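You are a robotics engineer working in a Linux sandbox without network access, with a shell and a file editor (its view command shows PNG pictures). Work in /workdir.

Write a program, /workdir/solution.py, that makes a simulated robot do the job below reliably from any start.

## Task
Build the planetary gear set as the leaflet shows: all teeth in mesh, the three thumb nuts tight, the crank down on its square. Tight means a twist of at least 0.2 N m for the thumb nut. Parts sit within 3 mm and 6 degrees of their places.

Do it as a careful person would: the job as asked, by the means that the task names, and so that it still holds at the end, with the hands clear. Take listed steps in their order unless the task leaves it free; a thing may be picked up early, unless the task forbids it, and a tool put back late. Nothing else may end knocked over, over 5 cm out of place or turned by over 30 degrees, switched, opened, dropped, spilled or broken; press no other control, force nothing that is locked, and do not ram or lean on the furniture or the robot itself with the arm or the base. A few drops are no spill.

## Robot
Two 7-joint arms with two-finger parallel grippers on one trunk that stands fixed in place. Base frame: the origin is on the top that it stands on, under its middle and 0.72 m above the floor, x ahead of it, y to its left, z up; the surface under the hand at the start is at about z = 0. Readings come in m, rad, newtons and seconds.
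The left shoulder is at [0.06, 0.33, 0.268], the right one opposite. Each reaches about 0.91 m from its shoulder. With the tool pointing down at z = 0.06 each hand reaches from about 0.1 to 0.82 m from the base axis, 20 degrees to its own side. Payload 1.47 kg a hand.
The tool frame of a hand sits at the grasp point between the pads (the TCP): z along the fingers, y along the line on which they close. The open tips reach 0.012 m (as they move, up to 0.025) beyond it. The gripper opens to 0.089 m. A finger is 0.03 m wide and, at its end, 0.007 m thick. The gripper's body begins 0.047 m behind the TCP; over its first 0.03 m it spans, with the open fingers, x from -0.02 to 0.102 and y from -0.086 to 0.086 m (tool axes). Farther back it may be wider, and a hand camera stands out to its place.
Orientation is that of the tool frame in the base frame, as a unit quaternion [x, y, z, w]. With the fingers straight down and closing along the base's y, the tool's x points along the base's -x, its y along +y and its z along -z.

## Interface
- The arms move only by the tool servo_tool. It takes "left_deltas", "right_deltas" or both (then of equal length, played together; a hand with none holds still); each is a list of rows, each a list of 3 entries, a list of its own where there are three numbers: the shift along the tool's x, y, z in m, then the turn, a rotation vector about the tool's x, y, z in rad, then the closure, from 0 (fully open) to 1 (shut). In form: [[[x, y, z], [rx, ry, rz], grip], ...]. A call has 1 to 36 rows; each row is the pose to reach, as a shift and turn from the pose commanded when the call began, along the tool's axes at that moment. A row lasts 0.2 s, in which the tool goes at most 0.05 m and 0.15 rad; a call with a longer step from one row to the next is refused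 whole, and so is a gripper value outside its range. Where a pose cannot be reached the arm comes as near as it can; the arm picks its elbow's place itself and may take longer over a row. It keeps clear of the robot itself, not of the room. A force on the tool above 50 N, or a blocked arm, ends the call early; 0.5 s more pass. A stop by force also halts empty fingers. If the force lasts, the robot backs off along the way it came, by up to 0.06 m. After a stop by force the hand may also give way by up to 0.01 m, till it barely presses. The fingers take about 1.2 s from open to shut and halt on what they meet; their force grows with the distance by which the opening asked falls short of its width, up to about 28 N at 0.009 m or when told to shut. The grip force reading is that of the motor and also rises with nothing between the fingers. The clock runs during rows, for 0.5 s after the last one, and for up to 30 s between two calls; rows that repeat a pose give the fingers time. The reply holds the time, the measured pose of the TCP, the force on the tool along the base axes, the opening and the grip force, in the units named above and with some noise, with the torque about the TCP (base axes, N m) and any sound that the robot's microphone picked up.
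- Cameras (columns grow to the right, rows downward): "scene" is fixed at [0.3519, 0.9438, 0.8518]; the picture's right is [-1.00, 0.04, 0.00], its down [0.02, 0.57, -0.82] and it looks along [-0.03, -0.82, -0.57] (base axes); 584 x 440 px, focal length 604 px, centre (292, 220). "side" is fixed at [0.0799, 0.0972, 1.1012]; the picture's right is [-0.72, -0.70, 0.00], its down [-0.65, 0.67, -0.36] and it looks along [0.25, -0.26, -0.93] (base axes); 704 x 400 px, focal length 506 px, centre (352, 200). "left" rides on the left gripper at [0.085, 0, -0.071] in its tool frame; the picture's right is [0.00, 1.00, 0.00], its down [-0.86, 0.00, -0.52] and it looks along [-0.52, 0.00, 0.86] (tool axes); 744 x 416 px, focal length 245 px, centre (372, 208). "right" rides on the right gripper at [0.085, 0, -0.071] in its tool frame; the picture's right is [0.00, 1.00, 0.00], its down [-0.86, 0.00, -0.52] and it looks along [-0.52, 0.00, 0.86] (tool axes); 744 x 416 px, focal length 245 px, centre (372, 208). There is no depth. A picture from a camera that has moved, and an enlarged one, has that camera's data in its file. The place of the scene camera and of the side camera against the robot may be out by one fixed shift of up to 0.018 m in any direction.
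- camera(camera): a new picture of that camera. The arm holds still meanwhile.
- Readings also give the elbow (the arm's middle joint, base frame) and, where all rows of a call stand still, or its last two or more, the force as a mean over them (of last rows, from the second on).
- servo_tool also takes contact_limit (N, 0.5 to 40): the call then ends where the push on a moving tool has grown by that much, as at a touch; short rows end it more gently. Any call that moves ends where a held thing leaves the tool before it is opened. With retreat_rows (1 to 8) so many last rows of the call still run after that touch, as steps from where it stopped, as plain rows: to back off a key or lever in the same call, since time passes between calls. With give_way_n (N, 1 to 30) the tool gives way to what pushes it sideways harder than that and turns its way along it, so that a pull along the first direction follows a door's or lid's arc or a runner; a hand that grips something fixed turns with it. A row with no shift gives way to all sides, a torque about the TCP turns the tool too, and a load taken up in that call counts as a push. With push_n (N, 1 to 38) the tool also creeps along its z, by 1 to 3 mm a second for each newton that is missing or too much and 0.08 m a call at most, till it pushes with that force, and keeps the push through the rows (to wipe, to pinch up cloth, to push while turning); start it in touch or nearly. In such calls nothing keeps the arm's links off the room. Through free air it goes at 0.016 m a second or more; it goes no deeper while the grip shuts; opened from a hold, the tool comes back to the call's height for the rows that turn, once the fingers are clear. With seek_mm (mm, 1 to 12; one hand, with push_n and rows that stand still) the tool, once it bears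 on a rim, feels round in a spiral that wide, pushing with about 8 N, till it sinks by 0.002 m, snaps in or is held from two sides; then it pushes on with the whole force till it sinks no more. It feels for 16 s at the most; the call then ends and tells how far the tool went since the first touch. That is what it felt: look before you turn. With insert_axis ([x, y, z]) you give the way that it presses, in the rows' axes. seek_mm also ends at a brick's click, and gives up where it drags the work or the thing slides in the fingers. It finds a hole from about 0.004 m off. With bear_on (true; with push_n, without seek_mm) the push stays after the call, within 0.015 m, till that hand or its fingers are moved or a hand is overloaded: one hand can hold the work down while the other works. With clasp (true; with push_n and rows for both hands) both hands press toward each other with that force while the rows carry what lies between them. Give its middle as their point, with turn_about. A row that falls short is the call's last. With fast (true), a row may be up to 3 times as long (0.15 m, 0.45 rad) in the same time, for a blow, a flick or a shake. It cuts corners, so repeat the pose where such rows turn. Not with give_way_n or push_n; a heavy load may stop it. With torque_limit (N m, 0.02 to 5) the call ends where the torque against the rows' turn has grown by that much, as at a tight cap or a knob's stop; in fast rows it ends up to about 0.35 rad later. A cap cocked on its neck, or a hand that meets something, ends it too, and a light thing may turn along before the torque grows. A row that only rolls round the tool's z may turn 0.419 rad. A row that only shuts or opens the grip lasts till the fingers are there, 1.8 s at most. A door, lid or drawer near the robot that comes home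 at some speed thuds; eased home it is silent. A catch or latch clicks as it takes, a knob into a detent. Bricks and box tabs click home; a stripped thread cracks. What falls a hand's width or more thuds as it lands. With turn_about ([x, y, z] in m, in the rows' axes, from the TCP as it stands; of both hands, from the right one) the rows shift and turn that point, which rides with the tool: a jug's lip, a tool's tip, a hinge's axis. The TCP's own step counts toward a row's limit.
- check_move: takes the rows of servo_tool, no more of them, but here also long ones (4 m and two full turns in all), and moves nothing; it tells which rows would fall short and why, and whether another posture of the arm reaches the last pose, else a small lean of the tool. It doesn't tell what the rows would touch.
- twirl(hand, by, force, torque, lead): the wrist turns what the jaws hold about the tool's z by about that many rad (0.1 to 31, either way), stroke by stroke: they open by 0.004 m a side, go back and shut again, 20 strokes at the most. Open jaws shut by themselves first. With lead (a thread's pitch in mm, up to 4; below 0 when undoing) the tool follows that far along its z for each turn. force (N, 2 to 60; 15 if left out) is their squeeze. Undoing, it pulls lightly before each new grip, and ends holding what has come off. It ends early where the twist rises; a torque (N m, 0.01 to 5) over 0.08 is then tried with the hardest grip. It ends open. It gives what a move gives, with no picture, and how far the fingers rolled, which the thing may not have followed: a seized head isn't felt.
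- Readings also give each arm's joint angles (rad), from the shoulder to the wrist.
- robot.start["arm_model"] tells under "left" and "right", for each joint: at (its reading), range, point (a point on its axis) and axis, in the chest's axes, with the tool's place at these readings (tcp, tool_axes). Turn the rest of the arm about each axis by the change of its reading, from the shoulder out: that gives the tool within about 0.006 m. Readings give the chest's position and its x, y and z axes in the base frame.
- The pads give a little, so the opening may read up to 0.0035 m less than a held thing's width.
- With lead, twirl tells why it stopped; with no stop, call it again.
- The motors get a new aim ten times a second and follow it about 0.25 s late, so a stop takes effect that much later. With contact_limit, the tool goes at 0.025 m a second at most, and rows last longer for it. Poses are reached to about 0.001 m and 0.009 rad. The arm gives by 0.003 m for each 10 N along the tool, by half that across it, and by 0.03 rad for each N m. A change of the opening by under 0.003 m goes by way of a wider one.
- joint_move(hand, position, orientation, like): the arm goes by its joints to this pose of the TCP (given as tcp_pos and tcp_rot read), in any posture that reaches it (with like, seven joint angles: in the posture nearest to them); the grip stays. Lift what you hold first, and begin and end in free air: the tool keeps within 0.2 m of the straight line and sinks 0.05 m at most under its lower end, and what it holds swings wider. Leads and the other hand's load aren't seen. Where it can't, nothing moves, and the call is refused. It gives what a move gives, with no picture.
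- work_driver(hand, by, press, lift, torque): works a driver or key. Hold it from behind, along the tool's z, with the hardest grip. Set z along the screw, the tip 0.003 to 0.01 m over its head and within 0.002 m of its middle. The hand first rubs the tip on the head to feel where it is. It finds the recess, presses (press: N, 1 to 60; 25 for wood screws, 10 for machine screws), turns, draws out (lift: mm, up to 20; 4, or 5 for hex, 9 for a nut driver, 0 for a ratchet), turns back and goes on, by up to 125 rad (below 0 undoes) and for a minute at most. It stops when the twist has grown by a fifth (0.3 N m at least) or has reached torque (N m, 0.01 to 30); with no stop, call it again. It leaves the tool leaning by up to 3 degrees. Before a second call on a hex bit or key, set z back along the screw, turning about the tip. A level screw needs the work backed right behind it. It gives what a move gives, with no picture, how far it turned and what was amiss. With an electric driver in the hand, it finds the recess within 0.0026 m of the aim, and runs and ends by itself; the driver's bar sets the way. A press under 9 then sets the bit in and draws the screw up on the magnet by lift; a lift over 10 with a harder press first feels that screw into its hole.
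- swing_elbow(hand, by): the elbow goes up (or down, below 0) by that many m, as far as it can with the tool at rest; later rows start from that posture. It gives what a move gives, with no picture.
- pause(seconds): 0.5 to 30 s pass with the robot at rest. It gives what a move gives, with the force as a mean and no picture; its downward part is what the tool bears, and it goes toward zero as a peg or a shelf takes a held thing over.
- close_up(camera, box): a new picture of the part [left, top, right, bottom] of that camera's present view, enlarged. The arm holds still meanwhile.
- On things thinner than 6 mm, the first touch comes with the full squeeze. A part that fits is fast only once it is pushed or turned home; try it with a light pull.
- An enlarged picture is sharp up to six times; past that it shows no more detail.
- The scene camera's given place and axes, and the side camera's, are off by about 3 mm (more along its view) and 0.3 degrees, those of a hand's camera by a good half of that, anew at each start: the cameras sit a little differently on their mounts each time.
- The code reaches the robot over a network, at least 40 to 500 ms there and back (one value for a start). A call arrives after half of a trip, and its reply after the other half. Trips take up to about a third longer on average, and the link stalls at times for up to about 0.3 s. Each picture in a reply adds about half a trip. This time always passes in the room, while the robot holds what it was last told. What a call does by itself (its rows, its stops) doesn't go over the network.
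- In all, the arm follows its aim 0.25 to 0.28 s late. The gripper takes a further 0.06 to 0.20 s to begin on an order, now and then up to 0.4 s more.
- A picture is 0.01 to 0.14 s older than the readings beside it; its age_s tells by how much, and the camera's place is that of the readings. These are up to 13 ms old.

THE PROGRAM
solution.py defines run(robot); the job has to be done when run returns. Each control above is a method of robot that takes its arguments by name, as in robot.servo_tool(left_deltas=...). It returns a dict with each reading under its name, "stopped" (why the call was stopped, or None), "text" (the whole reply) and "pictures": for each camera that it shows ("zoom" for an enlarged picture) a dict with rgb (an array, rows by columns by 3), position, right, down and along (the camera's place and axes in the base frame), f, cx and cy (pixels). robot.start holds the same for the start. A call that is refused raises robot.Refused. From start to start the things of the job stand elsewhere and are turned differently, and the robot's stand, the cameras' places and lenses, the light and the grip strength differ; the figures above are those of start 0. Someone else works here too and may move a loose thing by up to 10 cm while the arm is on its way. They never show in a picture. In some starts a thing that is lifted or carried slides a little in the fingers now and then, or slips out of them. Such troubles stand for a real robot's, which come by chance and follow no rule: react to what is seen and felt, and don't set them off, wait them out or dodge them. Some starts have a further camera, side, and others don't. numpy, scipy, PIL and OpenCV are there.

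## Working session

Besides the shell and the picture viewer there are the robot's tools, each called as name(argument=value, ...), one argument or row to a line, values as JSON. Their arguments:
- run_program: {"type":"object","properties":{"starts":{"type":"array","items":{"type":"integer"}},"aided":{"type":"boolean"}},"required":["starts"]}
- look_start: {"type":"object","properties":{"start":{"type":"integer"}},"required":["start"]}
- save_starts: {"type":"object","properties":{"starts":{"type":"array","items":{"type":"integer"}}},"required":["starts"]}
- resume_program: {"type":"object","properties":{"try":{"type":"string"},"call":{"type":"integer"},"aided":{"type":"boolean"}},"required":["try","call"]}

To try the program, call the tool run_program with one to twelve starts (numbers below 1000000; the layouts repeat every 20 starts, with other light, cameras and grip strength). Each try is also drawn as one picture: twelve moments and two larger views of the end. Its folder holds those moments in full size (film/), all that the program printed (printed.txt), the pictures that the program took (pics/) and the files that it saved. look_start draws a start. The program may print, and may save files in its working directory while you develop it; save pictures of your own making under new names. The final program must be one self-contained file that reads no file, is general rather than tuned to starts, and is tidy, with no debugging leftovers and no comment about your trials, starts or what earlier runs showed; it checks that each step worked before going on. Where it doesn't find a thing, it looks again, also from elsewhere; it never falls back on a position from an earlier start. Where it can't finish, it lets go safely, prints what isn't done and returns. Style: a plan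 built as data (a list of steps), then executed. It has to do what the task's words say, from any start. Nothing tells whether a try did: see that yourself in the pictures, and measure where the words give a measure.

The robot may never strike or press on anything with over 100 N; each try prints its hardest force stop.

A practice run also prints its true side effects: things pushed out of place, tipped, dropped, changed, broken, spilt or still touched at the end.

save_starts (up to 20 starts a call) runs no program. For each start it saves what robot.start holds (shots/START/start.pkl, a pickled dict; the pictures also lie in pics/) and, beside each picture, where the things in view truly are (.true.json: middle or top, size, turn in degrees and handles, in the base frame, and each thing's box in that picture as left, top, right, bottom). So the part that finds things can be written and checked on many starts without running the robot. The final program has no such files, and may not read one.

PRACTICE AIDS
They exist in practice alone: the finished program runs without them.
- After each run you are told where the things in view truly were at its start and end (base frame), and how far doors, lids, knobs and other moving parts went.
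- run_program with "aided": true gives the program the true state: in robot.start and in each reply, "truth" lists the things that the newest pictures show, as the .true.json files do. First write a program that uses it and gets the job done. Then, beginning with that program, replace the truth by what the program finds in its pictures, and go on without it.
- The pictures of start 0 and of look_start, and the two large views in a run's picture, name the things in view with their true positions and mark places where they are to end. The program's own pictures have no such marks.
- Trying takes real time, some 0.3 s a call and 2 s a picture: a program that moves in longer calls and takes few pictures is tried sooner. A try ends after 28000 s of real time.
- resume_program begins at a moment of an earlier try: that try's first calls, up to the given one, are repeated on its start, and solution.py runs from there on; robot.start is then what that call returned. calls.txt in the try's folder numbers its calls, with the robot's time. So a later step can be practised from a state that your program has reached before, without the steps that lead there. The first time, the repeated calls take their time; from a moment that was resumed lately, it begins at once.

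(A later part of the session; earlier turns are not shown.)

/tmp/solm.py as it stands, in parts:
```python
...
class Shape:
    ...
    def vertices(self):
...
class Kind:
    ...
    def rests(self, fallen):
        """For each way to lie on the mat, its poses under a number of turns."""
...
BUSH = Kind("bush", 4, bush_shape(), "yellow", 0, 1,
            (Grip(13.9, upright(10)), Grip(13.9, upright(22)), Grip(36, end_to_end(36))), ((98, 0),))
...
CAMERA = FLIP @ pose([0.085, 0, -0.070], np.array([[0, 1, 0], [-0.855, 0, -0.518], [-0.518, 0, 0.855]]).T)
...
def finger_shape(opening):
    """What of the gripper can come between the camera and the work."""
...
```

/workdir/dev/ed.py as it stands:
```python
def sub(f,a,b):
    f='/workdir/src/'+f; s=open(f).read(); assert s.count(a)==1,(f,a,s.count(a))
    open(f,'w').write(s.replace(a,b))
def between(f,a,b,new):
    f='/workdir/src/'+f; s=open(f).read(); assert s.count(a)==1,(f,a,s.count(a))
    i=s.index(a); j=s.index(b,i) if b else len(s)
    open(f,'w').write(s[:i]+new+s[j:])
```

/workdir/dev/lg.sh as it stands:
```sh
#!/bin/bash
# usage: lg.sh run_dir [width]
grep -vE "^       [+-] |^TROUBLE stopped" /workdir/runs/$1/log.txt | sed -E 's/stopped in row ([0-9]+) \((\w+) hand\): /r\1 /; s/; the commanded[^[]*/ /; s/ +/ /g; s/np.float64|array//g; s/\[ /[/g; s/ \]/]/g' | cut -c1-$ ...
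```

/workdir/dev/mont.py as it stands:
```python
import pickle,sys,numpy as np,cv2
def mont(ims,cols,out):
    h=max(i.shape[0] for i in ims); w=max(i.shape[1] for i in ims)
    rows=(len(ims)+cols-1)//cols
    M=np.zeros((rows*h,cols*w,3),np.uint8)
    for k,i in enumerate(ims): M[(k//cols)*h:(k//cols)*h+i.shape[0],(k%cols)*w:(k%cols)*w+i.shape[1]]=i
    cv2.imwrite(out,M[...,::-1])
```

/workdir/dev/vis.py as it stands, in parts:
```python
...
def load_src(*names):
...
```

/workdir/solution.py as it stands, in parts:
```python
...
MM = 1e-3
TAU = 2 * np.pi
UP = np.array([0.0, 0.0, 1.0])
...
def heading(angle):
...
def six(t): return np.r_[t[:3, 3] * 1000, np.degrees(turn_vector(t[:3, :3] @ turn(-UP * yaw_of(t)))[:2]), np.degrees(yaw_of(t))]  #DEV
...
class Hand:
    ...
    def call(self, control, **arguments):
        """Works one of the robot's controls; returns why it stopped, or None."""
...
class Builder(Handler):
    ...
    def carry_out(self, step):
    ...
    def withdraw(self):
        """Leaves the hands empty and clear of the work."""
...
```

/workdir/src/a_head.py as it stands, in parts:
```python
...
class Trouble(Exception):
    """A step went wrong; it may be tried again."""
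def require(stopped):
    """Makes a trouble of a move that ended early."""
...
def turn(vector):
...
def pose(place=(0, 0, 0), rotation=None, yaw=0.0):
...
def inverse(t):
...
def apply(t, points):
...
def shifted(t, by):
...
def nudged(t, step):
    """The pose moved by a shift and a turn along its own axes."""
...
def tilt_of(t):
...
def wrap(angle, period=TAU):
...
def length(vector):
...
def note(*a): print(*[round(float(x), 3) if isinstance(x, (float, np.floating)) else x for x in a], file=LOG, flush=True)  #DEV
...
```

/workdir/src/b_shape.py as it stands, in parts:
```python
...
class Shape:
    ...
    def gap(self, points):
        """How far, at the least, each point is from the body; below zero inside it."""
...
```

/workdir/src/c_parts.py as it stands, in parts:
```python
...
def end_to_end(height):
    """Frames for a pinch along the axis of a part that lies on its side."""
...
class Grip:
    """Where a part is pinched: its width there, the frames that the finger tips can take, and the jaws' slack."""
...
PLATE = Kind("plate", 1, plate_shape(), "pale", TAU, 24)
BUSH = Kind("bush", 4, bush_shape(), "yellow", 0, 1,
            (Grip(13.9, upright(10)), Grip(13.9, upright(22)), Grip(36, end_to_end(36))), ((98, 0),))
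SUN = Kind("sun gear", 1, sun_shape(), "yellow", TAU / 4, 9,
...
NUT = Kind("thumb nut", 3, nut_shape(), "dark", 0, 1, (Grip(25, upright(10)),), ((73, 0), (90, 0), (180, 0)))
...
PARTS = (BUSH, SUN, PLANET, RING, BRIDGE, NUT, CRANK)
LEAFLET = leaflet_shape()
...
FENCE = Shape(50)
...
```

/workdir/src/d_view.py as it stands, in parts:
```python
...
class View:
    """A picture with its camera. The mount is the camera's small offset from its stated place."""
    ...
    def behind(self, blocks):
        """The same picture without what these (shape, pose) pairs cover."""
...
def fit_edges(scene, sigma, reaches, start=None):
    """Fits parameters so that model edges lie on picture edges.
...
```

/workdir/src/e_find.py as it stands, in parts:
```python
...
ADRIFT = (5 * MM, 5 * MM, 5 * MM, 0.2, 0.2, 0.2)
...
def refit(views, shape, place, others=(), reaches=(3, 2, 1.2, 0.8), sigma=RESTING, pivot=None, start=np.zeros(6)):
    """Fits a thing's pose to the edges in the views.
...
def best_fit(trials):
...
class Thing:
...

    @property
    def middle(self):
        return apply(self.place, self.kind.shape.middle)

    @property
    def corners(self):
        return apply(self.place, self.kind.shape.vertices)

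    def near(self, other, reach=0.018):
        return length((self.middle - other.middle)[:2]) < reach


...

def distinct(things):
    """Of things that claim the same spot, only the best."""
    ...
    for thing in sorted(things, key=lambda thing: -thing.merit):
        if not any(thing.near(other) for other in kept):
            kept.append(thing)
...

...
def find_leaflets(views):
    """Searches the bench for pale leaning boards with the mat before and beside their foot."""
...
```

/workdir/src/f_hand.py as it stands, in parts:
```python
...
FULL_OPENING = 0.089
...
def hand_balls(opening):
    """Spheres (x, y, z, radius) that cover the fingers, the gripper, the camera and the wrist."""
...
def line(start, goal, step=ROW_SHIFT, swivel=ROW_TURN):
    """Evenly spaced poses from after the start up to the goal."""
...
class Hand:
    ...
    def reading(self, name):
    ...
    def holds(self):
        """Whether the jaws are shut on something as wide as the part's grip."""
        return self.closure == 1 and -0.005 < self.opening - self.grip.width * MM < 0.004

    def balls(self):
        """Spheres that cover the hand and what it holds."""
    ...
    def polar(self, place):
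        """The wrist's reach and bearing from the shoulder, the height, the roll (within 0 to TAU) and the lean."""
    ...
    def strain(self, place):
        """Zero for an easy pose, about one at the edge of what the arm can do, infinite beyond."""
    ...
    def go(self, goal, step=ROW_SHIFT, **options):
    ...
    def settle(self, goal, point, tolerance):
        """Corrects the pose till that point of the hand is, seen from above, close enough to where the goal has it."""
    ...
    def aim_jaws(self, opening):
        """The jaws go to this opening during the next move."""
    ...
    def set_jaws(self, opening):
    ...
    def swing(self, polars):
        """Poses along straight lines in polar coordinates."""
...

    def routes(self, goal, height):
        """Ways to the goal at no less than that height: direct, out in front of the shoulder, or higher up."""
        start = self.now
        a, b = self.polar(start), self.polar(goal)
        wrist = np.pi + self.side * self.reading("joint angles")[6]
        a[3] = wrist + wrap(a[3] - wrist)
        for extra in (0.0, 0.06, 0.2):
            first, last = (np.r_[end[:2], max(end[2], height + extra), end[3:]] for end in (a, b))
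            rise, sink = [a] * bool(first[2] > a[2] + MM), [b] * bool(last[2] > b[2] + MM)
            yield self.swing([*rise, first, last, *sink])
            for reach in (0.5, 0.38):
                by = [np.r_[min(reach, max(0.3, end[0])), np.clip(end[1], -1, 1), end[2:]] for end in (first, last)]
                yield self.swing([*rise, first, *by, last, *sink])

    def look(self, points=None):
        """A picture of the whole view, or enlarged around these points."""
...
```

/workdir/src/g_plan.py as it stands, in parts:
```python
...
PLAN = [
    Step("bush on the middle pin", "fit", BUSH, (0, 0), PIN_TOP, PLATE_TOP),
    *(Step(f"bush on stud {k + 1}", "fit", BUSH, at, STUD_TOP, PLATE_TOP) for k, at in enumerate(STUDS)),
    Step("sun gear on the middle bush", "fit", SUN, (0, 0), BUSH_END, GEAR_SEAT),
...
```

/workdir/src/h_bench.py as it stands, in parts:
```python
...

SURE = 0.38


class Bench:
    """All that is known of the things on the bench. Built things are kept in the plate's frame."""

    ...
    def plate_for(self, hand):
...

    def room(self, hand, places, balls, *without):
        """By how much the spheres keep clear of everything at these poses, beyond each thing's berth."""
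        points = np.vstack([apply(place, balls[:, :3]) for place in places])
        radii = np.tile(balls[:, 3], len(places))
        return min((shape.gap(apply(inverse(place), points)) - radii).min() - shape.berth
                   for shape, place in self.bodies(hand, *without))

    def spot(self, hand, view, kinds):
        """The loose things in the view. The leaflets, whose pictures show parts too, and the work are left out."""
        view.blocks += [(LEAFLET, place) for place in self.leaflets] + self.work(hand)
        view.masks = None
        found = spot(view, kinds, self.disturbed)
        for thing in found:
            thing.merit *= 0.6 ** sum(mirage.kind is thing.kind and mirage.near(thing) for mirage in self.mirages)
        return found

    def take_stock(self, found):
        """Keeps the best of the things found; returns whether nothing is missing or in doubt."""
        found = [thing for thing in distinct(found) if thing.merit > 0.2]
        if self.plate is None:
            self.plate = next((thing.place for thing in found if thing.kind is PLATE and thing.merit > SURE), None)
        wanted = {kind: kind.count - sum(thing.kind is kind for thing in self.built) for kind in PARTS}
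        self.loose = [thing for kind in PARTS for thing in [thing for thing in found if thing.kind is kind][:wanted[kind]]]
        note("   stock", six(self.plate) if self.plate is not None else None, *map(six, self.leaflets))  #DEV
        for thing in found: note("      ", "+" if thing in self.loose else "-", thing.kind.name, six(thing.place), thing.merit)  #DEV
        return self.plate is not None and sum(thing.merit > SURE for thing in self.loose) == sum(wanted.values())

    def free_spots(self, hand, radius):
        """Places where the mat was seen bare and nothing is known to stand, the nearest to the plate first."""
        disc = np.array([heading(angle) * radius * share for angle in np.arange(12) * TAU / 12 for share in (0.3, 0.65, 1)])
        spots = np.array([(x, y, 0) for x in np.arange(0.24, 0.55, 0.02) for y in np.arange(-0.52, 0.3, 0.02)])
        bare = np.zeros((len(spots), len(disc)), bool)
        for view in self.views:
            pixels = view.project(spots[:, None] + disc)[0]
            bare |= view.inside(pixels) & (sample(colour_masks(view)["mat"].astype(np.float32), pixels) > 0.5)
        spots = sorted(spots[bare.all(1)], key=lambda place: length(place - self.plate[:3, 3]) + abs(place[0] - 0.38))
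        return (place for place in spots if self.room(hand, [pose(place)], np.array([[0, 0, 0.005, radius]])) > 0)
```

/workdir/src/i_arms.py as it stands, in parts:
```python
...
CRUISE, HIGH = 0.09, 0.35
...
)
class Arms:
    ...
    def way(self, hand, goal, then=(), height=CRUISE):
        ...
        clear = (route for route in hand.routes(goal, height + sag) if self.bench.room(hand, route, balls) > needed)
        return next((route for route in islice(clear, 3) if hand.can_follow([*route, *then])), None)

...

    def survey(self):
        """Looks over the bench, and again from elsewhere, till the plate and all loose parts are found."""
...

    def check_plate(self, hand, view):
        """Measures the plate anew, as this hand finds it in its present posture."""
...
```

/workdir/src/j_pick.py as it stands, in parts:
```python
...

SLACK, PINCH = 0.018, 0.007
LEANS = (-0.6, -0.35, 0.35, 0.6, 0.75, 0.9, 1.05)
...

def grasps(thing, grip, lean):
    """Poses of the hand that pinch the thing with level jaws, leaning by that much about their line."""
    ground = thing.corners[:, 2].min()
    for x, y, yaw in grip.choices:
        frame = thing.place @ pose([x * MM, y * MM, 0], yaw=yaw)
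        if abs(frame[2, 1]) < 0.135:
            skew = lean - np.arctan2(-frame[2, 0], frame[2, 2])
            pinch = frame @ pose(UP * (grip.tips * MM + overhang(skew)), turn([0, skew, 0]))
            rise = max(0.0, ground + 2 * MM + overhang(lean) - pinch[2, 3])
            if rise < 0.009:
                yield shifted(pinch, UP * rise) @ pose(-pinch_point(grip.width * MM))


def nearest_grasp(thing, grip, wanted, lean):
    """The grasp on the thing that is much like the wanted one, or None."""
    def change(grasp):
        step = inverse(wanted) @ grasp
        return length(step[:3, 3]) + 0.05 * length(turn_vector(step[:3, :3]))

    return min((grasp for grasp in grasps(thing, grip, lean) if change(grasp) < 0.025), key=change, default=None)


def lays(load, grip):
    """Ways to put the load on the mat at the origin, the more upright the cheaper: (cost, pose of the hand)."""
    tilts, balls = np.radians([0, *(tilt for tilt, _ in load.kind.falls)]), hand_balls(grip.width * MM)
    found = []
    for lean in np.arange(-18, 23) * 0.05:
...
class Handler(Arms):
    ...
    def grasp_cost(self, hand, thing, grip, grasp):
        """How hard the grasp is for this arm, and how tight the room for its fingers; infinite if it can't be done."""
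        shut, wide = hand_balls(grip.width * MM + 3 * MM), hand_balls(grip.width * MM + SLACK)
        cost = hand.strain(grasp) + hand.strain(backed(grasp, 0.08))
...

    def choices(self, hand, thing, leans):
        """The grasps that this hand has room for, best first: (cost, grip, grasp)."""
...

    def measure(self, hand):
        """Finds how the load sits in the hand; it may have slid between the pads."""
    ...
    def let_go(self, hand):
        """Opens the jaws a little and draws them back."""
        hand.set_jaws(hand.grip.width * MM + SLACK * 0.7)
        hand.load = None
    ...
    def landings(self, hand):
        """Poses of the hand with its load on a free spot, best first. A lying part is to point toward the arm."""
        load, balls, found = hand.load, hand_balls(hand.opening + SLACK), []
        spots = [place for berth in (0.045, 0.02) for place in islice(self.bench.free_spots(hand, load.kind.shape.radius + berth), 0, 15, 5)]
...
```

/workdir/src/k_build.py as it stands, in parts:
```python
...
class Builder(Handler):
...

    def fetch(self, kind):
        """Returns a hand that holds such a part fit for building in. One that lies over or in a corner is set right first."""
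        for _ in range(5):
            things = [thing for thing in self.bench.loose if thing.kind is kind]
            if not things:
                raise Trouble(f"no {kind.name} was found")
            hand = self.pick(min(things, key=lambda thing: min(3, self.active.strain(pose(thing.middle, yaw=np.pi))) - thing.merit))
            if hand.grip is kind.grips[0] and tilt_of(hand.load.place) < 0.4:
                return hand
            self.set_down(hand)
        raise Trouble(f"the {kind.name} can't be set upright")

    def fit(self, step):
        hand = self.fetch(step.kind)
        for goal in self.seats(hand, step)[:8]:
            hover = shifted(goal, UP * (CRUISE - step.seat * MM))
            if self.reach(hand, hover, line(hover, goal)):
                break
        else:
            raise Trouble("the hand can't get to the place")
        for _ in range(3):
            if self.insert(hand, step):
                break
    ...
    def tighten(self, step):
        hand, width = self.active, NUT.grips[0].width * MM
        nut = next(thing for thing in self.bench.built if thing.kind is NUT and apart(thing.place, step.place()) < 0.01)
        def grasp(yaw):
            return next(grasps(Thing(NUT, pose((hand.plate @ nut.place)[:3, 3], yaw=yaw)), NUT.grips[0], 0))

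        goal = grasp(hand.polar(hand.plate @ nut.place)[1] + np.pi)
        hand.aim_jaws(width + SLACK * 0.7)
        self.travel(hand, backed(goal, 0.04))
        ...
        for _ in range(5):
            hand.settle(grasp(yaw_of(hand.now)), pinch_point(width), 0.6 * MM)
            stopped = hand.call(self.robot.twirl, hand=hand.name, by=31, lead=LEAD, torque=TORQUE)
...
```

```bash
cd /workdir; ./py - <<'EOF'
from ed import *
sub('e_find.py','''def distinct(things):''','''def distinct(things, reach=0.018):''')
sub('e_find.py','''if not any(thing.near(other) for other in kept):''','''if not any(thing.near(other, reach) for other in kept):''')
sub('e_find.py','''    def near(self, other, reach=0.018):
        return length((self.middle - other.middle)[:2]) < reach
''','''    @property
    def upright(self):
        return tilt_of(self.place) < 0.1

    def near(self, other, reach=0.018):
        return length((self.middle - other.middle)[:2]) < reach

    def gap_to(self, other):
        return self.kind.shape.gap(apply(inverse(self.place), other.corners)).min()
''')
sub('f_hand.py','''self.opening - self.grip.width * MM < 0.004''','''self.opening - self.grip.shut < 0.004''')
between('f_hand.py','    def routes(self','    def look(self','''    def routes(self, goal, height):
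        """Ways to the goal at no less than that height: direct, out in front of the shoulder, rising aslant, or higher up."""
        a, b = self.polar(self.now), self.polar(goal)
        wrist = np.pi + self.side * self.reading("joint angles")[6]
        a[3] = wrist + wrap(a[3] - wrist)
        for extra in (0.0, 0.06, 0.2):
            first, last = (np.r_[end[:2], max(end[2], height + extra), end[3:]] for end in (a, b))
            rise, sink = [a] * bool(first[2] > a[2] + MM), [b] * bool(last[2] > b[2] + MM)
            yield self.swing([*rise, first, last, *sink])
            for reach, slant in ((0.5, 0), (0.38, 0), (0.38, 0.25)):
                by = [np.r_[min(reach, max(0.3, end[0])), np.clip(end[1], -1, 1), end[2:]] for end in (first, last)]
                yield self.swing([*rise, first + slant * (by[0] - first), *by, last, *sink])

''')
between('h_bench.py','SURE = 0.38','class Bench','''SURE = 0.38
KIT_REACH = 0.52


''')
between('h_bench.py','    def room(self','    def free_spots','''    def room(self, hand, places, balls, *without):
        """By how much the spheres keep clear of everything, and of the next work places, beyond each thing's berth."""
        points = np.vstack([apply(place, balls[:, :3]) for place in places])
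        radii = np.tile(balls[:, 3], len(places))
        fences = [] if self.plate is None else [(FENCE, pose([0, self.plate[1, 3], 0]))]
        return min((shape.gap(apply(inverse(place), points)) - radii).min() - shape.berth
                   for shape, place in self.bodies(hand, *without) + fences)

    def of_the_kit(self, thing):
        return abs(thing.middle[1] - self.plate[1, 3]) < KIT_REACH

    def on_the_mat(self, thing):
        return self.of_the_kit(thing) and Thing(PLATE, self.plate).gap_to(thing) > 0

    def without_leaflets(self, view):
        """The leaflets' pictures show parts too."""
        return view.behind((LEAFLET, place) for place in self.leaflets)

    def spot(self, hand, view, kinds):
        """The things that seem to rest on the mat in this view; they count for less where a hand has failed before."""
        found = spot(self.without_leaflets(view).behind(self.work(hand)), kinds, self.disturbed)
        for thing in found:
            thing.merit *= 0.6 ** sum(mirage.kind is thing.kind and mirage.near(thing) for mirage in self.mirages)
        return found

    def hunt(self, hand, views, kind):
        """Rough poses for a part that none of the known things accounts for."""
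        plate = self.plate_for(hand)
        known = [Thing(PLATE, plate), *(Thing(thing.kind, plate @ thing.place) for thing in self.built)]
        known += [thing for thing in self.loose if thing.merit > SURE]
        return list(filter(self.of_the_kit, hunt([self.without_leaflets(view) for view in views], kind, known)))

    def locate(self, hand, views, kind):
        """Fits a part that may lie anyhow to views from several sides, and takes it into stock."""
        others = self.bodies(hand, *(thing for thing in self.loose if thing.merit <= SURE))

        def fitted(places):
            return best_fit(refit(views, kind.shape, place, others, (5, 3, 2, 1.2, 0.8), ADRIFT) for place in places)

        if guesses := self.hunt(hand, views, kind)[:8]:
            place, _ = fitted(guess.place for guess in guesses)
            place, fit = fitted(place @ spin for spin in next(kind.rests(False)))
            note("   located", kind.name, six(place), np.degrees(tilt_of(place)), fit.support, fit.count, guesses[0].merit)  #DEV
            self.take_stock([Thing(kind, place, fit.support)])

    def wanted(self, kind):
        return kind.count - sum(thing.kind is kind for thing in self.built)

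    def lacking(self):
        """The kinds of which a part is missing or in doubt."""
        return [kind for kind in PARTS if sum(thing.kind is kind and thing.merit > SURE for thing in self.loose) < self.wanted(kind)]

    def take_stock(self, found):
        """Keeps the best of the loose things known so far and of those found."""
        found = [thing for thing in distinct(self.loose + found) if thing.merit > 0.2]
        self.loose = [thing for kind in PARTS for thing in [thing for thing in found if thing.kind is kind][:self.wanted(kind)]]
        note("   stock", six(self.plate), *map(six, self.leaflets), [kind.name for kind in self.lacking()])  #DEV
        for thing in found: note("      ", "+" if thing in self.loose else "-", thing.kind.name, six(thing.place), thing.merit)  #DEV

''')
sub('i_arms.py','islice(clear, 3)','islice(clear, 4)')
between('i_arms.py','    def survey(self','    def check_plate','''    def employ(self, hand):
        self.take_turn(hand)
        if hand.plate is None:
            self.calibrate(hand)

    def look_out(self, lookouts):
        """Yields the hand and its picture for each of these places that can be reached."""
        for name, x, y, z, yaw in lookouts:
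            hand = self.hands[name]
            self.take_turn(hand)
            if self.reach(hand, pose([x, y, z], yaw=yaw), height=z - 0.03):
                yield hand, hand.look()

    def survey(self):
        """Looks over the bench, then closer and from elsewhere, till the plate and all loose parts are found."""
        bench, found = self.bench, []
        bench.views, bench.loose = [], []
        for lookouts in LOOKOUTS:
            looks = list(self.look_out(lookouts))
            bench.views += [view for _, view in looks]
            bench.leaflets = bench.leaflets or find_leaflets(bench.views)
            found += [thing for hand, view in looks for thing in bench.spot(hand, view, (PLATE, *PARTS))]
            if bench.plate is None:
                bench.plate = next((thing.place for thing in distinct(found) if thing.kind is PLATE and thing.merit > SURE), None)
            if bench.plate is not None:
                bench.take_stock(list(filter(bench.on_the_mat, found)))
                for kind in bench.lacking():
                    self.search(kind)
                if not bench.lacking():
                    break
        if bench.plate is None:
            raise Trouble("the plate was not found")

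    def search(self, kind):
        """Has a closer look at the patches that may be such a part, lying on or against other things."""
        bench = self.bench
        for guess in distinct(bench.hunt(self.active, bench.views, kind), 0.06)[:3]:
            note("   guess", kind.name, six(guess.place), guess.merit)  #DEV
            hand = min(self.hands.values(), key=lambda hand: abs(hand.polar(pose(guess.middle))[0] - 0.45) + 0.1 * hand.parked)
            self.employ(hand)
            if len(views := list(self.look_round(hand, guess.middle))) > 1:
                bench.locate(hand, views, kind)
            if kind not in bench.lacking():
                break

    def look_round(self, hand, point):
        """Pictures of what is around that point from three sides, the hand a little nearer the plate."""
        point = point * [1, 1, 0]
        over = point + np.clip(self.bench.plate[:3, 3] - point, -0.05, 0.05)
        bearing, roll = hand.polar(pose(over))[1], hand.polar(hand.now)[3]
        hand.aim_jaws(FULL_OPENING)
        for side in sorted((1.2, np.pi, TAU - 1.2), reverse=bool(roll > np.pi)):
            if self.reach(hand, pose([*over[:2], 0.16], yaw=bearing + side)):
                yield hand.look(point + PLATE.shape.vertices)

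    def calibrate(self, hand):
        """Learns where this hand's camera sits and where it finds the plate."""
        plate = self.bench.plate
        views, others = list(self.look_round(hand, plate[:3, 3])), self.bench.bodies(hand, PLATE)

        def moved(values):
            return nudged(plate, np.r_[values[6:8], 0, 0, 0, values[8]])

        fit = fit_edges(lambda values: [(view, nudged(view.stated, values[:6]), PLATE.shape, moved(values), others) for view in views],
                        [2 * MM] * 3 + [0.004] * 3 + [5 * MM] * 2 + [0.03], (12, 9, 6, 4, 2.5, 1.5, 1, 0.7))
        note("calibrate", hand.name, fit.values * 1000, fit.support, fit.count)  #DEV
        if fit.support < 0.4:
            self.bench.plate = self.bench.plate if self.bench.built else None
            raise Trouble("the plate could not be measured")
        hand.mount, hand.plate = fit.values[:6], moved(fit.values)
        self.bench.plate = hand.plate

''')
between('j_pick.py','SLACK, PINCH','LEANS','PINCH, LEAST_SLACK = 0.007, 6\n')
between('j_pick.py','def grasps(thing','def nearest_grasp','''def grasps(thing, grip, lean):
    """Poses of the hand that pinch the thing with about level jaws, leaning by that much about their line."""
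    ground = thing.corners[:, 2].min()
    for frame in thing.place @ np.array(grip.frames):
        if (slope := abs(frame[2, 1])) < 0.16:
            skew = lean - np.arctan2(-frame[2, 0], frame[2, 2])
            pinch = frame @ pose(UP * overhang(skew), turn([0, skew, 0]))
            rise = max(0.0, ground + 2 * MM + overhang(lean) + slope * grip.wide / 2 - pinch[2, 3])
            if rise < 0.009:
                yield shifted(pinch, UP * rise) @ pose(-pinch_point(grip.shut))


def ways_to_grip(thing):
    """The grips and leans to try, the plainest first."""
    grips = thing.kind.grips
    if thing.upright:
        yield grips[:1], (0.0,)
        yield grips[:1], LEANS
    yield grips, (0.0, *LEANS)
    yield [replace(grip, slack=LEAST_SLACK) for grip in grips], (0.0, *LEANS)


''')
sub('j_pick.py','hand_balls(grip.width * MM)\n','hand_balls(grip.shut)\n')
sub('j_pick.py','hand_balls(grip.width * MM + 3 * MM), hand_balls(grip.width * MM + SLACK)','hand_balls(grip.shut + 3 * MM), hand_balls(grip.wide)')
between('j_pick.py','    def choices(self','    def measure(self','''    def choices(self, hand, thing, grips, leans):
        """The grasps that this hand has room for, best first: (cost, grip, grasp)."""
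        found = []
        for grip, lean in product(grips, leans):
            for grasp in grasps(thing, grip, lean):
                cost = self.grasp_cost(hand, thing, grip, grasp) + (3 if thing.upright else 1) * abs(lean)
                if cost < np.inf and not thing.upright:
                    cost += min((cost for cost, _ in lays(Thing(thing.kind, inverse(grasp) @ thing.place), grip)), default=np.inf)
                if cost < np.inf:
                    found.append((cost, grip, grasp))
        return sorted(found, key=lambda choice: choice[0])

    def approach(self, thing):
        """Brings a hand over the thing, if one can get there; returns the grasp that it is to take."""
        for grips, leans in ways_to_grip(thing):
            offers = [(hand, choices) for hand in self.hands.values() if (choices := self.choices(hand, thing, grips, leans))]
            for hand, choices in sorted(offers, key=lambda offer: offer[1][0][0] + 0.7 * offer[0].parked):
                self.employ(hand)
                for _, hand.grip, grasp in choices[:40]:
                    hover = backed(grasp, max(0.06, CRUISE + 0.015 - grasp[2, 3]) / max(0.8, grasp[2, 2]))
                    hand.aim_jaws(hand.grip.wide if any(leans) else FULL_OPENING)
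                    if self.reach(hand, hover, line(hover, grasp)):
                        note("   approach", hand.name, six(grasp), _, hand.grip.width, hand.grip.slack, [k for k, g in enumerate(thing.kind.grips) if g.frames is hand.grip.frames])  #DEV
                        self.tried.append((hand, grasp))
                        return grasp
        return None

    def sight(self, hand, thing):
        """Finds the thing anew from above: where it was, or else where it has been moved to."""
        view, others = hand.look(), self.bench.bodies(hand, thing)
        seen = [new for new in self.bench.spot(hand, view, [thing.kind])
                if self.bench.on_the_mat(new) and not any(new.near(old) for old in self.bench.loose if old is not thing)]
        place, fit = best_fit(refit([view], thing.kind.shape, start.place, others, (5, 3, 2, 1.2, 0.8))
                              for start in (thing, *seen) if start.near(thing, 0.03))
        note("   seen", six(place), fit.support, [(six(new.place)[[0, 1, 3, 4]].round(), round(new.merit, 2)) for new in seen])  #DEV
        moved = [new for new in seen if new.merit > SURE and new.near(thing, 0.2)]
        if fit.support < 0.45 and not moved:
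            raise Trouble(f"the {thing.kind.name} is no longer there")
        thing.place = place if fit.support >= 0.45 else moved[0].place

    def close_in(self, hand, thing, grasp):
        """Lowers the open jaws round the thing, looking on the way; returns the grasp, or None if it has moved."""
        lean = hand.polar(grasp)[5]
        self.sight(hand, thing)
        if (grasp := nearest_grasp(thing, hand.grip, grasp, lean)) is None:
            return None
        hand.set_jaws(hand.grip.wide)
        require(hand.go(backed(grasp, 0.03), 5 * MM, contact_limit=5))
        place, fit = refit([hand.look(thing.corners)], thing.kind.shape, thing.place, self.bench.bodies(hand, thing), (4, 2.5, 1.5, 1, 0.6))
        note("   close", six(place), fit.values * 1000, fit.support, fit.count)  #DEV
        if fit.support < 0.4:
            return None
        thing.place = place
        if (grasp := nearest_grasp(thing, hand.grip, grasp, lean)) is not None:
            require(hand.go(grasp, 4 * MM, contact_limit=5))
            hand.settle(grasp, pinch_point(hand.grip.shut), 0.6 * MM)
        return grasp

    def pick(self, thing):
        """Lifts the thing with one of the hands; returns whether any could get at it."""
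        self.bench.mirages.append(thing)
        for _ in range(4):
            if (grasp := self.approach(thing)) is None:
                return False
            if (grasp := self.close_in(self.active, thing, grasp)) is not None:
                break
        else:
            raise Trouble(f"the {thing.kind.name} can't be made out")
        hand = self.active
        hand.set_jaws(0)
        note("   gripped", six(inverse(grasp) @ hand.now), hand.opening * 1000, hand.reading("force"), hand.reading("grip_force"))  #DEV
        if not hand.holds():
            raise Trouble(f"the jaws missed the {thing.kind.name}")
        hand.load = Thing(thing.kind, inverse(hand.now) @ thing.place)
        hand.load.place[1, 3] = (inverse(grasp) @ thing.place)[1, 3]
        self.bench.loose.remove(thing)
        self.bench.mirages.remove(thing)
        lifts = backed(hand.now, 0.04), shifted(hand.now, UP * 0.04)
        require(hand.go(max(lifts, key=lambda lift: self.bench.room(hand, line(hand.now, lift, 0.015), hand.balls())), 0.015))
        return True

''')
sub('j_pick.py','hand.set_jaws(hand.grip.width * MM + SLACK * 0.7)','hand.set_jaws(hand.grip.shut + RELEASE)')
sub('j_pick.py','hand_balls(hand.opening + SLACK), []','hand_balls(hand.opening + RELEASE), []')
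sub('j_pick.py','PINCH, LEAST_SLACK = 0.007, 6','PINCH, RELEASE, LEAST_SLACK = 0.007, 0.013, 6')
sub('k_build.py','hand_balls(hand.opening + SLACK), []','hand_balls(hand.grip.wide), []')
between('k_build.py','    def fetch(self','    def fit(self','''    def fetch(self, kind):
        """Returns a hand that holds such a part fit for building in.

        A part that lies over or in a corner is first set right on a free spot; so is a neighbour that is in the way.
        """
        def effort(thing):
            return min(3, self.active.strain(pose(thing.middle, yaw=np.pi))) - thing.merit + 5 * self.bench.on_the_mat(thing)

        for _ in range(6):
            wanted = min((thing for thing in self.bench.loose if thing.kind is kind), key=effort, default=None)
            if wanted is None:
                raise Trouble(f"no {kind.name} was found")
            crowd = sorted((thing for thing in self.bench.loose if thing is not wanted), key=wanted.gap_to)
            if not any(self.pick(thing) for thing in (wanted, *crowd) if thing is wanted or wanted.gap_to(thing) < 0.04):
                raise Trouble(f"no hand can get at the {kind.name}")
            hand = self.active
            if hand.grip is kind.grips[0] and tilt_of(hand.load.place) < 0.4:
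                return hand
            self.set_down(hand)
        raise Trouble(f"the {kind.name} can't be set upright")

''')
sub('k_build.py','hand, width = self.active, NUT.grips[0].width * MM','hand, grip = self.active, NUT.grips[0]')
sub('k_build.py','yaw=yaw)), NUT.grips[0], 0))','yaw=yaw)), grip, 0))')
sub('k_build.py','hand.aim_jaws(width + SLACK * 0.7)','hand.aim_jaws(grip.shut + RELEASE)')
sub('k_build.py','pinch_point(width), 0.6','pinch_point(grip.shut), 0.6')
EOF
grep -n "SLACK\|\.width\|\.tips\|choices" src/*.py | grep -v DEV
```

```text
src/c_parts.py:98:        return self.width * MM
src/c_parts.py:102:        return (self.width + self.slack) * MM
src/j_pick.py:3:PINCH, RELEASE, LEAST_SLACK = 0.007, 0.013, 6
src/j_pick.py:40:    yield [replace(grip, slack=LEAST_SLACK) for grip in grips], (0.0, *LEANS)
src/j_pick.py:86:    def choices(self, hand, thing, grips, leans):
src/j_pick.py:101:            offers = [(hand, choices) for hand in self.hands.values() if (choices := self.choices(hand, thing, grips, leans))]
src/j_pick.py:102:            for hand, choices in sorted(offers, key=lambda offer: offer[1][0][0] + 0.7 * offer[0].parked):
src/j_pick.py:104:                for _, hand.grip, grasp in choices[:40]:
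```

```bash
cd /workdir; ./py - <<'EOF'
from ed import *
sub('h_bench.py','''        return self.of_the_kit(thing) and Thing(PLATE, self.plate).gap_to(thing) > 0
''','''        """Whether the thing, seen from above, is clear of the plate."""
        ground = apply(inverse(self.plate), thing.corners) * [1, 1, 0] + UP * 4 * MM
        return self.of_the_kit(thing) and PLATE.shape.gap(ground).min() > 0
''')
EOF
ls runs/015_start116/pics/*.png | sed 's/.*pics\///; s/.png//' | tr '\n' ' ' | cut -c1-1500; echo; bash dev/lg.sh 015_start116 150 | grep -E "STEP|TROUBLE|calibrate|stop" | head -14
```

```text
000_left 000_right 000_scene 000_side 010_right 014_right 017_right 026_left 029_left 033_zoom 037_zoom 040_zoom 045_left 047_zoom 055_zoom 056_left 064_zoom 068_left 070_zoom 086_zoom 089_zoom 093_zoom 103_right 107_right 110_right 118_left 122_left 126_left 128_zoom 137_zoom 140_zoom 144_zoom 154_right 157_right 160_right 168_left 171_left 178_zoom 181_zoom 184_zoom 194_right 197_right 201_right 208_left 211_left 218_zoom 221_zoom 224_zoom 234_right 237_right 240_right 248_left 251_left 259_zoom 262_zoom 265_zoom 269_right 271_zoom 279_zoom 280_right 292_zoom 301_right 304_right 308_right 315_left 318_left 326_right 333_zoom 336_zoom 340_zoom 343_right 346_right 349_right 356_left 359_left 367_right 370_right 373_right 376_right 379_right 382_right 386_right 388_zoom 394_zoom 395_right 406_zoom 409_right 418_zoom 421_zoom 424_zoom 428_right 431_right 434_right 442_left 445_left 453_right 456_right 459_right 462_right 465_right 468_right 475_zoom 478_zoom 481_zoom 484_right 487_right 490_right 497_left 500_left 508_right 511_right 514_right 517_right 520_right 523_right 530_right 533_right 536_right 543_left 546_left 554_right 557_right 560_right 563_right 566_right 569_right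 576_right 579_right 582_right 589_left 592_left 600_right 603_right 606_right 609_right 612_right 615_right 621_zoom 624_zoom 627_zoom 632_right 635_right 638_right 645_left 648_left 656_right 659_right 662_right 665_right 668_right 671_right 677_zoom 680_zoom 683_zoom 686_right 689_right 692_right 700_

STEP bush on the middle pin 0.0
calibrate left [-0.33 0.05 0. 1.42 2.43 1.86 -1.75 -0.56 -4.98] 0.824 1849
STEP bush on stud 1 120.5
TROUBLE the bush has slipped out 139.1 [454.6 -39.4 126.7 0.37 0.49 149.87] 0.0
TROUBLE no hand can get at the bush 313.2 [372.2 -119.7 349.1 0.08 0.24 90.4] 88.4
TROUBLE no hand can get at the bush 407.4 [369.3 -120.2 350.5 -0.24 0.08 89.84] 88.4
calibrate right [-0.17 -0.18 2.26 0.87 -0.35 0.09 0.17 0.17 3.4] 0.845 1624
STEP bush on stud 2 597.3
 stop: r18 the force on the tool passed its limit at 62 N (the readings are from after the stop) [315.8 -691. 113.3 13.66 28.89 157.57] [4.7, 2.0, 1.7
TROUBLE the bush is no longer there 690.1 [437.3 10.4 104.8 -14.14 14.23 -134.95] 31.4
STEP bush on stud 3 878.0
TROUBLE no hand can get at the bush 1005.7 [497.9 50.1 220.5 0. -0.23 -179.66] 88.9
TROUBLE no hand can get at the bush 1150.4 [503.3 50.7 221.8 0.23 0.11 180.] 88.9
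TROUBLE no hand can get at the bush 1279.3 [503.6 49.7 220.2 -0.34 0. 179.89] 88.9
```

```bash
cd /workdir; cat > dev/t_hunt.py <<'EOF'
from vis import *
import time
G=load_src(); globals().update({k:v for k,v in G.items() if not k.startswith('__')})
def pic(path):
    d=json.load(open(path+'.json')); d['rgb']=cv2.imread(path+'.png')[...,::-1].copy(); return d
def view(run,name,mount=None):
    v=View(pic(f'/workdir/runs/{run}/pics/{name}'),mount); v.blocks=[(finger_shape(0.089),v.stated@inverse(CAMERA))]; return v
class R:
    class Refused(Exception): pass
def builder():
    r=R(); r.start=pickle.load(open('/workdir/shots/0/start.pkl','rb')); return Builder(r)
if __name__=='__main__':
    run='015_start116'; b=builder(); be=b.bench
    M={'left':np.array([-0.33,0.05,0.,1.42,2.43,1.86])/1000,'right':np.array([-0.17,-0.18,2.26,0.87,-0.35,0.09])/1000}
    be.plate=pose([0.4056,-0.0401,0],yaw=-0.001); be.disturbed=True
    for built,names,zooms,zh in (([PLAN[0]],'103_right 107_right 110_right 118_left 122_left','086_zoom 089_zoom 093_zoom','left'),
                              (PLAN[:3],'428_right 431_right 434_right 442_left 445_left','418_zoom 421_zoom 424_zoom','right')):
        be.built=[Thing(s.kind,s.place()) for s in built]; be.loose=[]
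        be.views=[view(run,n,M[n[4:]]) for n in names.split()]
        be.leaflets=find_leaflets(be.views); hand=b.hands[zh]; t=time.time()
        found=[t for v in be.views for t in be.spot(hand,v,PARTS)]
        be.take_stock(list(filter(be.on_the_mat,found))); print('spot',time.time()-t,[k.name for k in be.lacking()]); t=time.time()
        for g in distinct(be.hunt(hand,be.views,BUSH),0.06)[:4]: print(six(g.place),g.merit)
        print('hunt',time.time()-t); t=time.time()
        vs=[view(run,n,M[zh]) for n in zooms.split()]
        for g in be.hunt(hand,vs,BUSH)[:8]: print('  ',six(g.place),g.merit)
        print('hunt',time.time()-t); t=time.time()
        be.locate(hand,vs,BUSH); print('locate',time.time()-t); t=time.time()
        th=[t for t in be.loose if t.kind is BUSH and not be.on_the_mat(t)][0]; print(six(th.place),th.merit)
        for grips,leans in ways_to_grip(th):
            for h in b.hands.values():
                ch=b.choices(h,th,grips,leans); print(h.name,len(ch),[(round(c,2),g.width,g.slack,six(p).round()) for c,g,p in ch[:1]],round(time.time()-t,1))
EOF
./py dev/t_hunt.py
```

```text
spot 50.84851622581482 ['bush']
[ 414.35   -3.14    9.73    5.74    2.58 -158.25] 1.864013671875
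hunt 3.0453684329986572
   [414.54  -6.26   9.47  -2.15   0.08 -44.56] 3.0
   [ 417.92   -6.75   34.7   -63.46 -154.26 -157.08] 2.81451416015625
   [413.45  -6.11   5.94  -1.33  -3.19 -38.64] 2.810333251953125
   [ 417.21   -7.2    35.61  -41.89 -158.78 -146.73] 2.7431640625
   [ 420.36   -6.96   33.44  -36.78 -151.52 -149.26] 2.683319091796875
   [ 413.79    0.81    0.05   23.43   -0.36 -170.32] 2.67901611328125
   [ 419.49   -7.21   33.3   -30.19 -153.39 -143.65] 2.664581298828125
   [ 414.89  -13.39   33.59 -155.24  -19.52  118.76] 2.625
hunt 2.001133680343628
locate 2.9849798679351807
[414.8   -6.42   9.01   0.04  -0.48 -44.58] 0.7599059343338013
left 3 [(np.float64(1.96), 13.9, 18, array([415.,  -7.,  44.,   0.,  -0., 120.]))] 0.0
right 3 [(np.float64(1.91), 13.9, 18, array([ 415.,   -6.,   44.,   -0.,   -0., -150.]))] 0.1
left 30 [(np.float64(2.76), 13.9, 18, array([ 419.,   -2.,   46.,  -14.,   14., -135.]))] 0.4
right 14 [(np.float64(2.64), 13.9, 18, array([ 419.,   -2.,   46.,  -14.,   14., -135.]))] 0.7
left 82 [(np.float64(1.95), 13.9, 18, array([414.,  -7.,  56.,   0.,  -0., 120.]))] 1.5
right 49 [(np.float64(1.91), 13.9, 18, array([ 415.,   -6.,   44.,   -0.,   -0., -150.]))] 2.3
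left 125 [(np.float64(1.56), 13.9, 6, array([415.,  -7.,  56.,   0.,  -0., 150.]))] 3.1
right 96 [(np.float64(1.58), 13.9, 6, array([ 415.,   -6.,   56.,    0.,    0., -180.]))] 3.8
spot 47.67238140106201 ['bush']
[ 414.81   -5.61    9.24    0.75    2.06 -134.76] 1.8778228759765625
hunt 2.9239141941070557
   [413.57  -5.1    7.74   6.8    1.62 124.31] 3.0
   [413.01  -5.14  34.26  18.63 168.05  90.92] 2.817291259765625
   [411.    -7.54   3.8    2.46   4.74 126.6 ] 2.7127685546875
   [ 408.89   -6.62    0.49    0.2    22.95 -122.94] 2.671875
   [ 414.69   -3.83   35.7   121.74 -117.42  -45.87] 2.67138671875
   [ 419.28   -4.82   33.54    5.9  -157.08 -120.5 ] 2.60064697265625
   [ 419.39   -4.77   33.59    4.21 -157.28 -122.29] 2.596923828125
   [416.9    0.48   2.62  23.14  -2.72 114.47] 2.59375
hunt 1.837982177734375
locate 2.6538214683532715
[414.88  -6.35   9.85  -0.11  -0.34 124.28] 0.7555236220359802
left 0 [] 0.0
right 0 [] 0.1
left 9 [(np.float64(3.09), 13.9, 18, array([ 420.,   -3.,   47.,  -12.,   16., -146.]))] 0.4
right 2 [(np.float64(3.03), 13.9, 18, array([ 420.,   -3.,   47.,  -12.,   16., -146.]))] 0.7
left 24 [(np.float64(3.01), 13.9, 18, array([ 420.,   -3.,   59.,  -12.,   16., -146.]))] 1.4
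right 10 [(np.float64(2.95), 13.9, 18, array([ 420.,   -3.,   59.,  -12.,   16., -146.]))] 2.1
left 129 [(np.float64(1.65), 13.9, 6, array([415.,  -6.,  57.,  -0.,   0., 169.]))] 2.9
right 108 [(np.float64(1.67), 13.9, 6, array([415.,  -6.,  57.,  -0.,   0., 169.]))] 3.6
```

```bash
cd /workdir; ./py - <<'EOF'
from ed import *
sub('h_bench.py','''    def spot(self, hand, view, kinds):''','''    def spot(self, hand, view, kinds, fallen=False):''')
sub('h_bench.py','''kinds, self.disturbed)''','''kinds, fallen)''')
sub('j_pick.py','''self.bench.spot(hand, view, [thing.kind])''','''self.bench.spot(hand, view, [thing.kind], self.bench.disturbed)''')
EOF
cat > dev/t_mc.py <<'EOF'
from t_hunt import *
import collections
b=builder(); be=b.bench; be.plate=pose([0.406,-0.04,0]); be.leaflets=[pose([0.57,-0.04,0])]
rng=np.random.default_rng(1)
def dense(shape):
    p=rng.uniform(shape.vertices.min(0),shape.vertices.max(0),(4000,3)); return np.vstack([p[shape.gap(p)<0][:300],shape.vertices[::2]])
kind=BUSH; pts=dense(kind.shape); R=list(kind.rests(True))
for n in (0,1,3):
  be.built=[Thing(s.kind,s.place()) for s in PLAN[:n]]
  for ri in (0,1):
    c=collections.Counter(); bad=[]
    while sum(c.values())<30:
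        rest=pose(yaw=rng.uniform(0,TAU))@R[ri][0]
        xy=rng.normal(0,0.035,2); place=shifted(rest,be.plate[:3,3]+[*xy,0.01]-apply(rest,kind.shape.middle)*[1,1,0])
        be.loose=[]
        if min(s.gap(apply(inverse(p)@place,pts)).min() for s,p in be.bodies(b.active))<0: continue
        th=Thing(kind,place); be.loose=[th]; tier='none'
        for k,(grips,leans) in enumerate(ways_to_grip(th)):
            if any(b.choices(h,th,grips,leans) for h in b.hands.values()): tier=k; break
        c[tier]+=1
        if tier=='none': bad.append(six(inverse(be.plate)@place)[[0,1,5]].round().tolist())
    print(n,ri,dict(c),bad)
EOF
time ./py dev/t_mc.py
```

```text
0 0 {0: 29, 1: 1} []
0 1 {0: 28, 'none': 1, 1: 1} [[-12.0, -0.0, 139.0]]
1 0 {0: 25, 1: 5} []
1 1 {0: 26, 'none': 4} [[-16.0, 12.0, 4.0], [7.0, -51.0, 77.0], [25.0, -31.0, 175.0], [-48.0, 26.0, -21.0]]
3 0 {0: 19, 1: 9, 3: 1, 2: 1} []
3 1 {0: 24, 'none': 5, 1: 1} [[28.0, 4.0, 116.0], [29.0, -23.0, -172.0], [-19.0, -13.0, 87.0], [-18.0, -5.0, 78.0], [-6.0, 18.0, 20.0]]
real	0m22.492s
user	0m22.708s
sys	0m0.044s
```

```bash
cd /workdir; ./py - <<'EOF'
from ed import *
sub('c_parts.py','''(Grip(13.9, upright(10)), Grip(13.9, upright(22)), Grip(36, end_to_end(36))), ((98, 0),))''',
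'''(Grip(13.9, upright(10)), Grip(13.9, upright(19) + upright(26)), Grip(22, upright(-12)), Grip(36, end_to_end(36))), ((98, 0),))''')
EOF
time ./py dev/t_mc.py
```

```text
0 0 {0: 29, 1: 1} []
0 1 {0: 29, 'none': 1} [[-12.0, -0.0, 139.0]]
1 0 {0: 25, 1: 5} []
1 1 {0: 28, 'none': 2} [[-16.0, 12.0, 4.0], [25.0, -31.0, 175.0]]
3 0 {0: 19, 1: 9, 2: 2} []
3 1 {0: 27, 1: 1, 'none': 2} [[29.0, -23.0, -172.0], [-6.0, 18.0, 20.0]]
real	0m27.537s
user	0m27.723s
sys	0m0.068s
```

```bash
cd /workdir; cat > dev/inject.py <<'EOF'


# ---- practice harness: deliberate drops
class Dropper(Builder):
    def __init__(self, robot, drops):
        super().__init__(robot)
        self.drops = drops
        self.dice = np.random.default_rng(int(robot.start["pictures"]["scene"]["rgb"].sum()) + SALT)

    def seats(self, hand, step):
        mode = self.drops.pop(step.name, None)
        if mode:
            d = self.dice
            for _ in range(40):
                if mode == "plate":
                    xy = hand.plate[:2, 3] + d.normal(0, 0.04, 2)
                elif mode == "edge":
                    a = d.choice([1, 2, 3]) * TAU / 4
                    xy = hand.plate[:2, 3] + heading(a)[:2] * d.uniform(0.08, 0.115) + heading(a + TAU / 4)[:2] * d.uniform(-0.08, 0.08)
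                elif mode == "thing" and self.bench.loose:
                    xy = self.bench.loose[d.integers(len(self.bench.loose))].middle[:2] + d.normal(0, 0.015, 2)
                else:
                    xy = np.array([d.uniform(0.22, 0.4), hand.plate[1, 3] + d.uniform(-0.3, 0.3)])
                if xy[0] < 0.2: continue
                lean = d.choice([0, 0.5]) if mode in ("plate", "edge") and step.kind is BUSH else 0.6 if mode == "mat" else 0.0
                rot = turn(UP * (hand.polar(pose([*xy, 0]))[1] + np.pi + d.uniform(-1, 1))) @ turn([0, lean, 0])
                goal = pose(rotation=rot)
                held = Thing(step.kind, goal @ hand.load.place)
                goal = shifted(goal, np.r_[xy - held.middle[:2], CRUISE + 0.005 - held.corners[:, 2].min()])
                if hand.strain(goal) < 1 and self.reach(hand, goal):
                    hand.set_jaws(hand.grip.shut + 0.02)
                    hand.call(self.robot.pause, seconds=1.5)
                    note("DROPPED", mode, step.kind.name, xy * 1000, lean)
                    hand.set_jaws(0)
                    raise Trouble("dropped")
        return super().seats(hand, step)

    def survey(self):
        try:
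            super().survey()
        finally:
            t = self.active.robot.camera(camera=self.active.name).get("truth") if self.bench.disturbed else None
            for x in (t or {}).get("things", []) if isinstance(t, dict) else t or []:
                if (x.get("tilt") or 0) > 3 or x["foot_top_z"][0] > 0.002:
                    if not any(length(np.array(x["centre"][:2]) - (self.bench.plate @ b.place)[:2, 3]) < 0.004 and x.get("tilt", 0) < 3 for b in self.bench.built):
                        note("   TRUTH", x["name"], np.array(x["centre"]) * 1000, x.get("tilt"), x.get("yaw"))


def run(robot):
    seed = int(robot.start["pictures"]["scene"]["rgb"].sum()) + SALT
    drops, last = scenario(np.random.default_rng(seed))
    note("SCENARIO", drops)
    builder, todo = Dropper(robot, {PLAN[k].name: mode for k, mode in drops.items()}), list(PLAN[:last])
    try:
        while todo:
            builder.carry_out(todo[0])
            todo.pop(0)
        print("The gear set is built.")
    except Trouble as trouble:
        print(f"Stopped: {trouble}. Not done: {', '.join(step.name for step in todo)}.")
    builder.withdraw()
EOF
cat > /tmp/scen.py <<'EOF'
SALT = 1
def scenario(d):
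    return dict(zip(range(4), d.permutation(["mat", "plate", "plate", "edge"]).tolist())), 4
EOF
cat src/*.py dev/inject.py /tmp/scen.py > solution.py; python3 -m pyflakes solution.py 2>/dev/null | head
```

```text
(no output)
```

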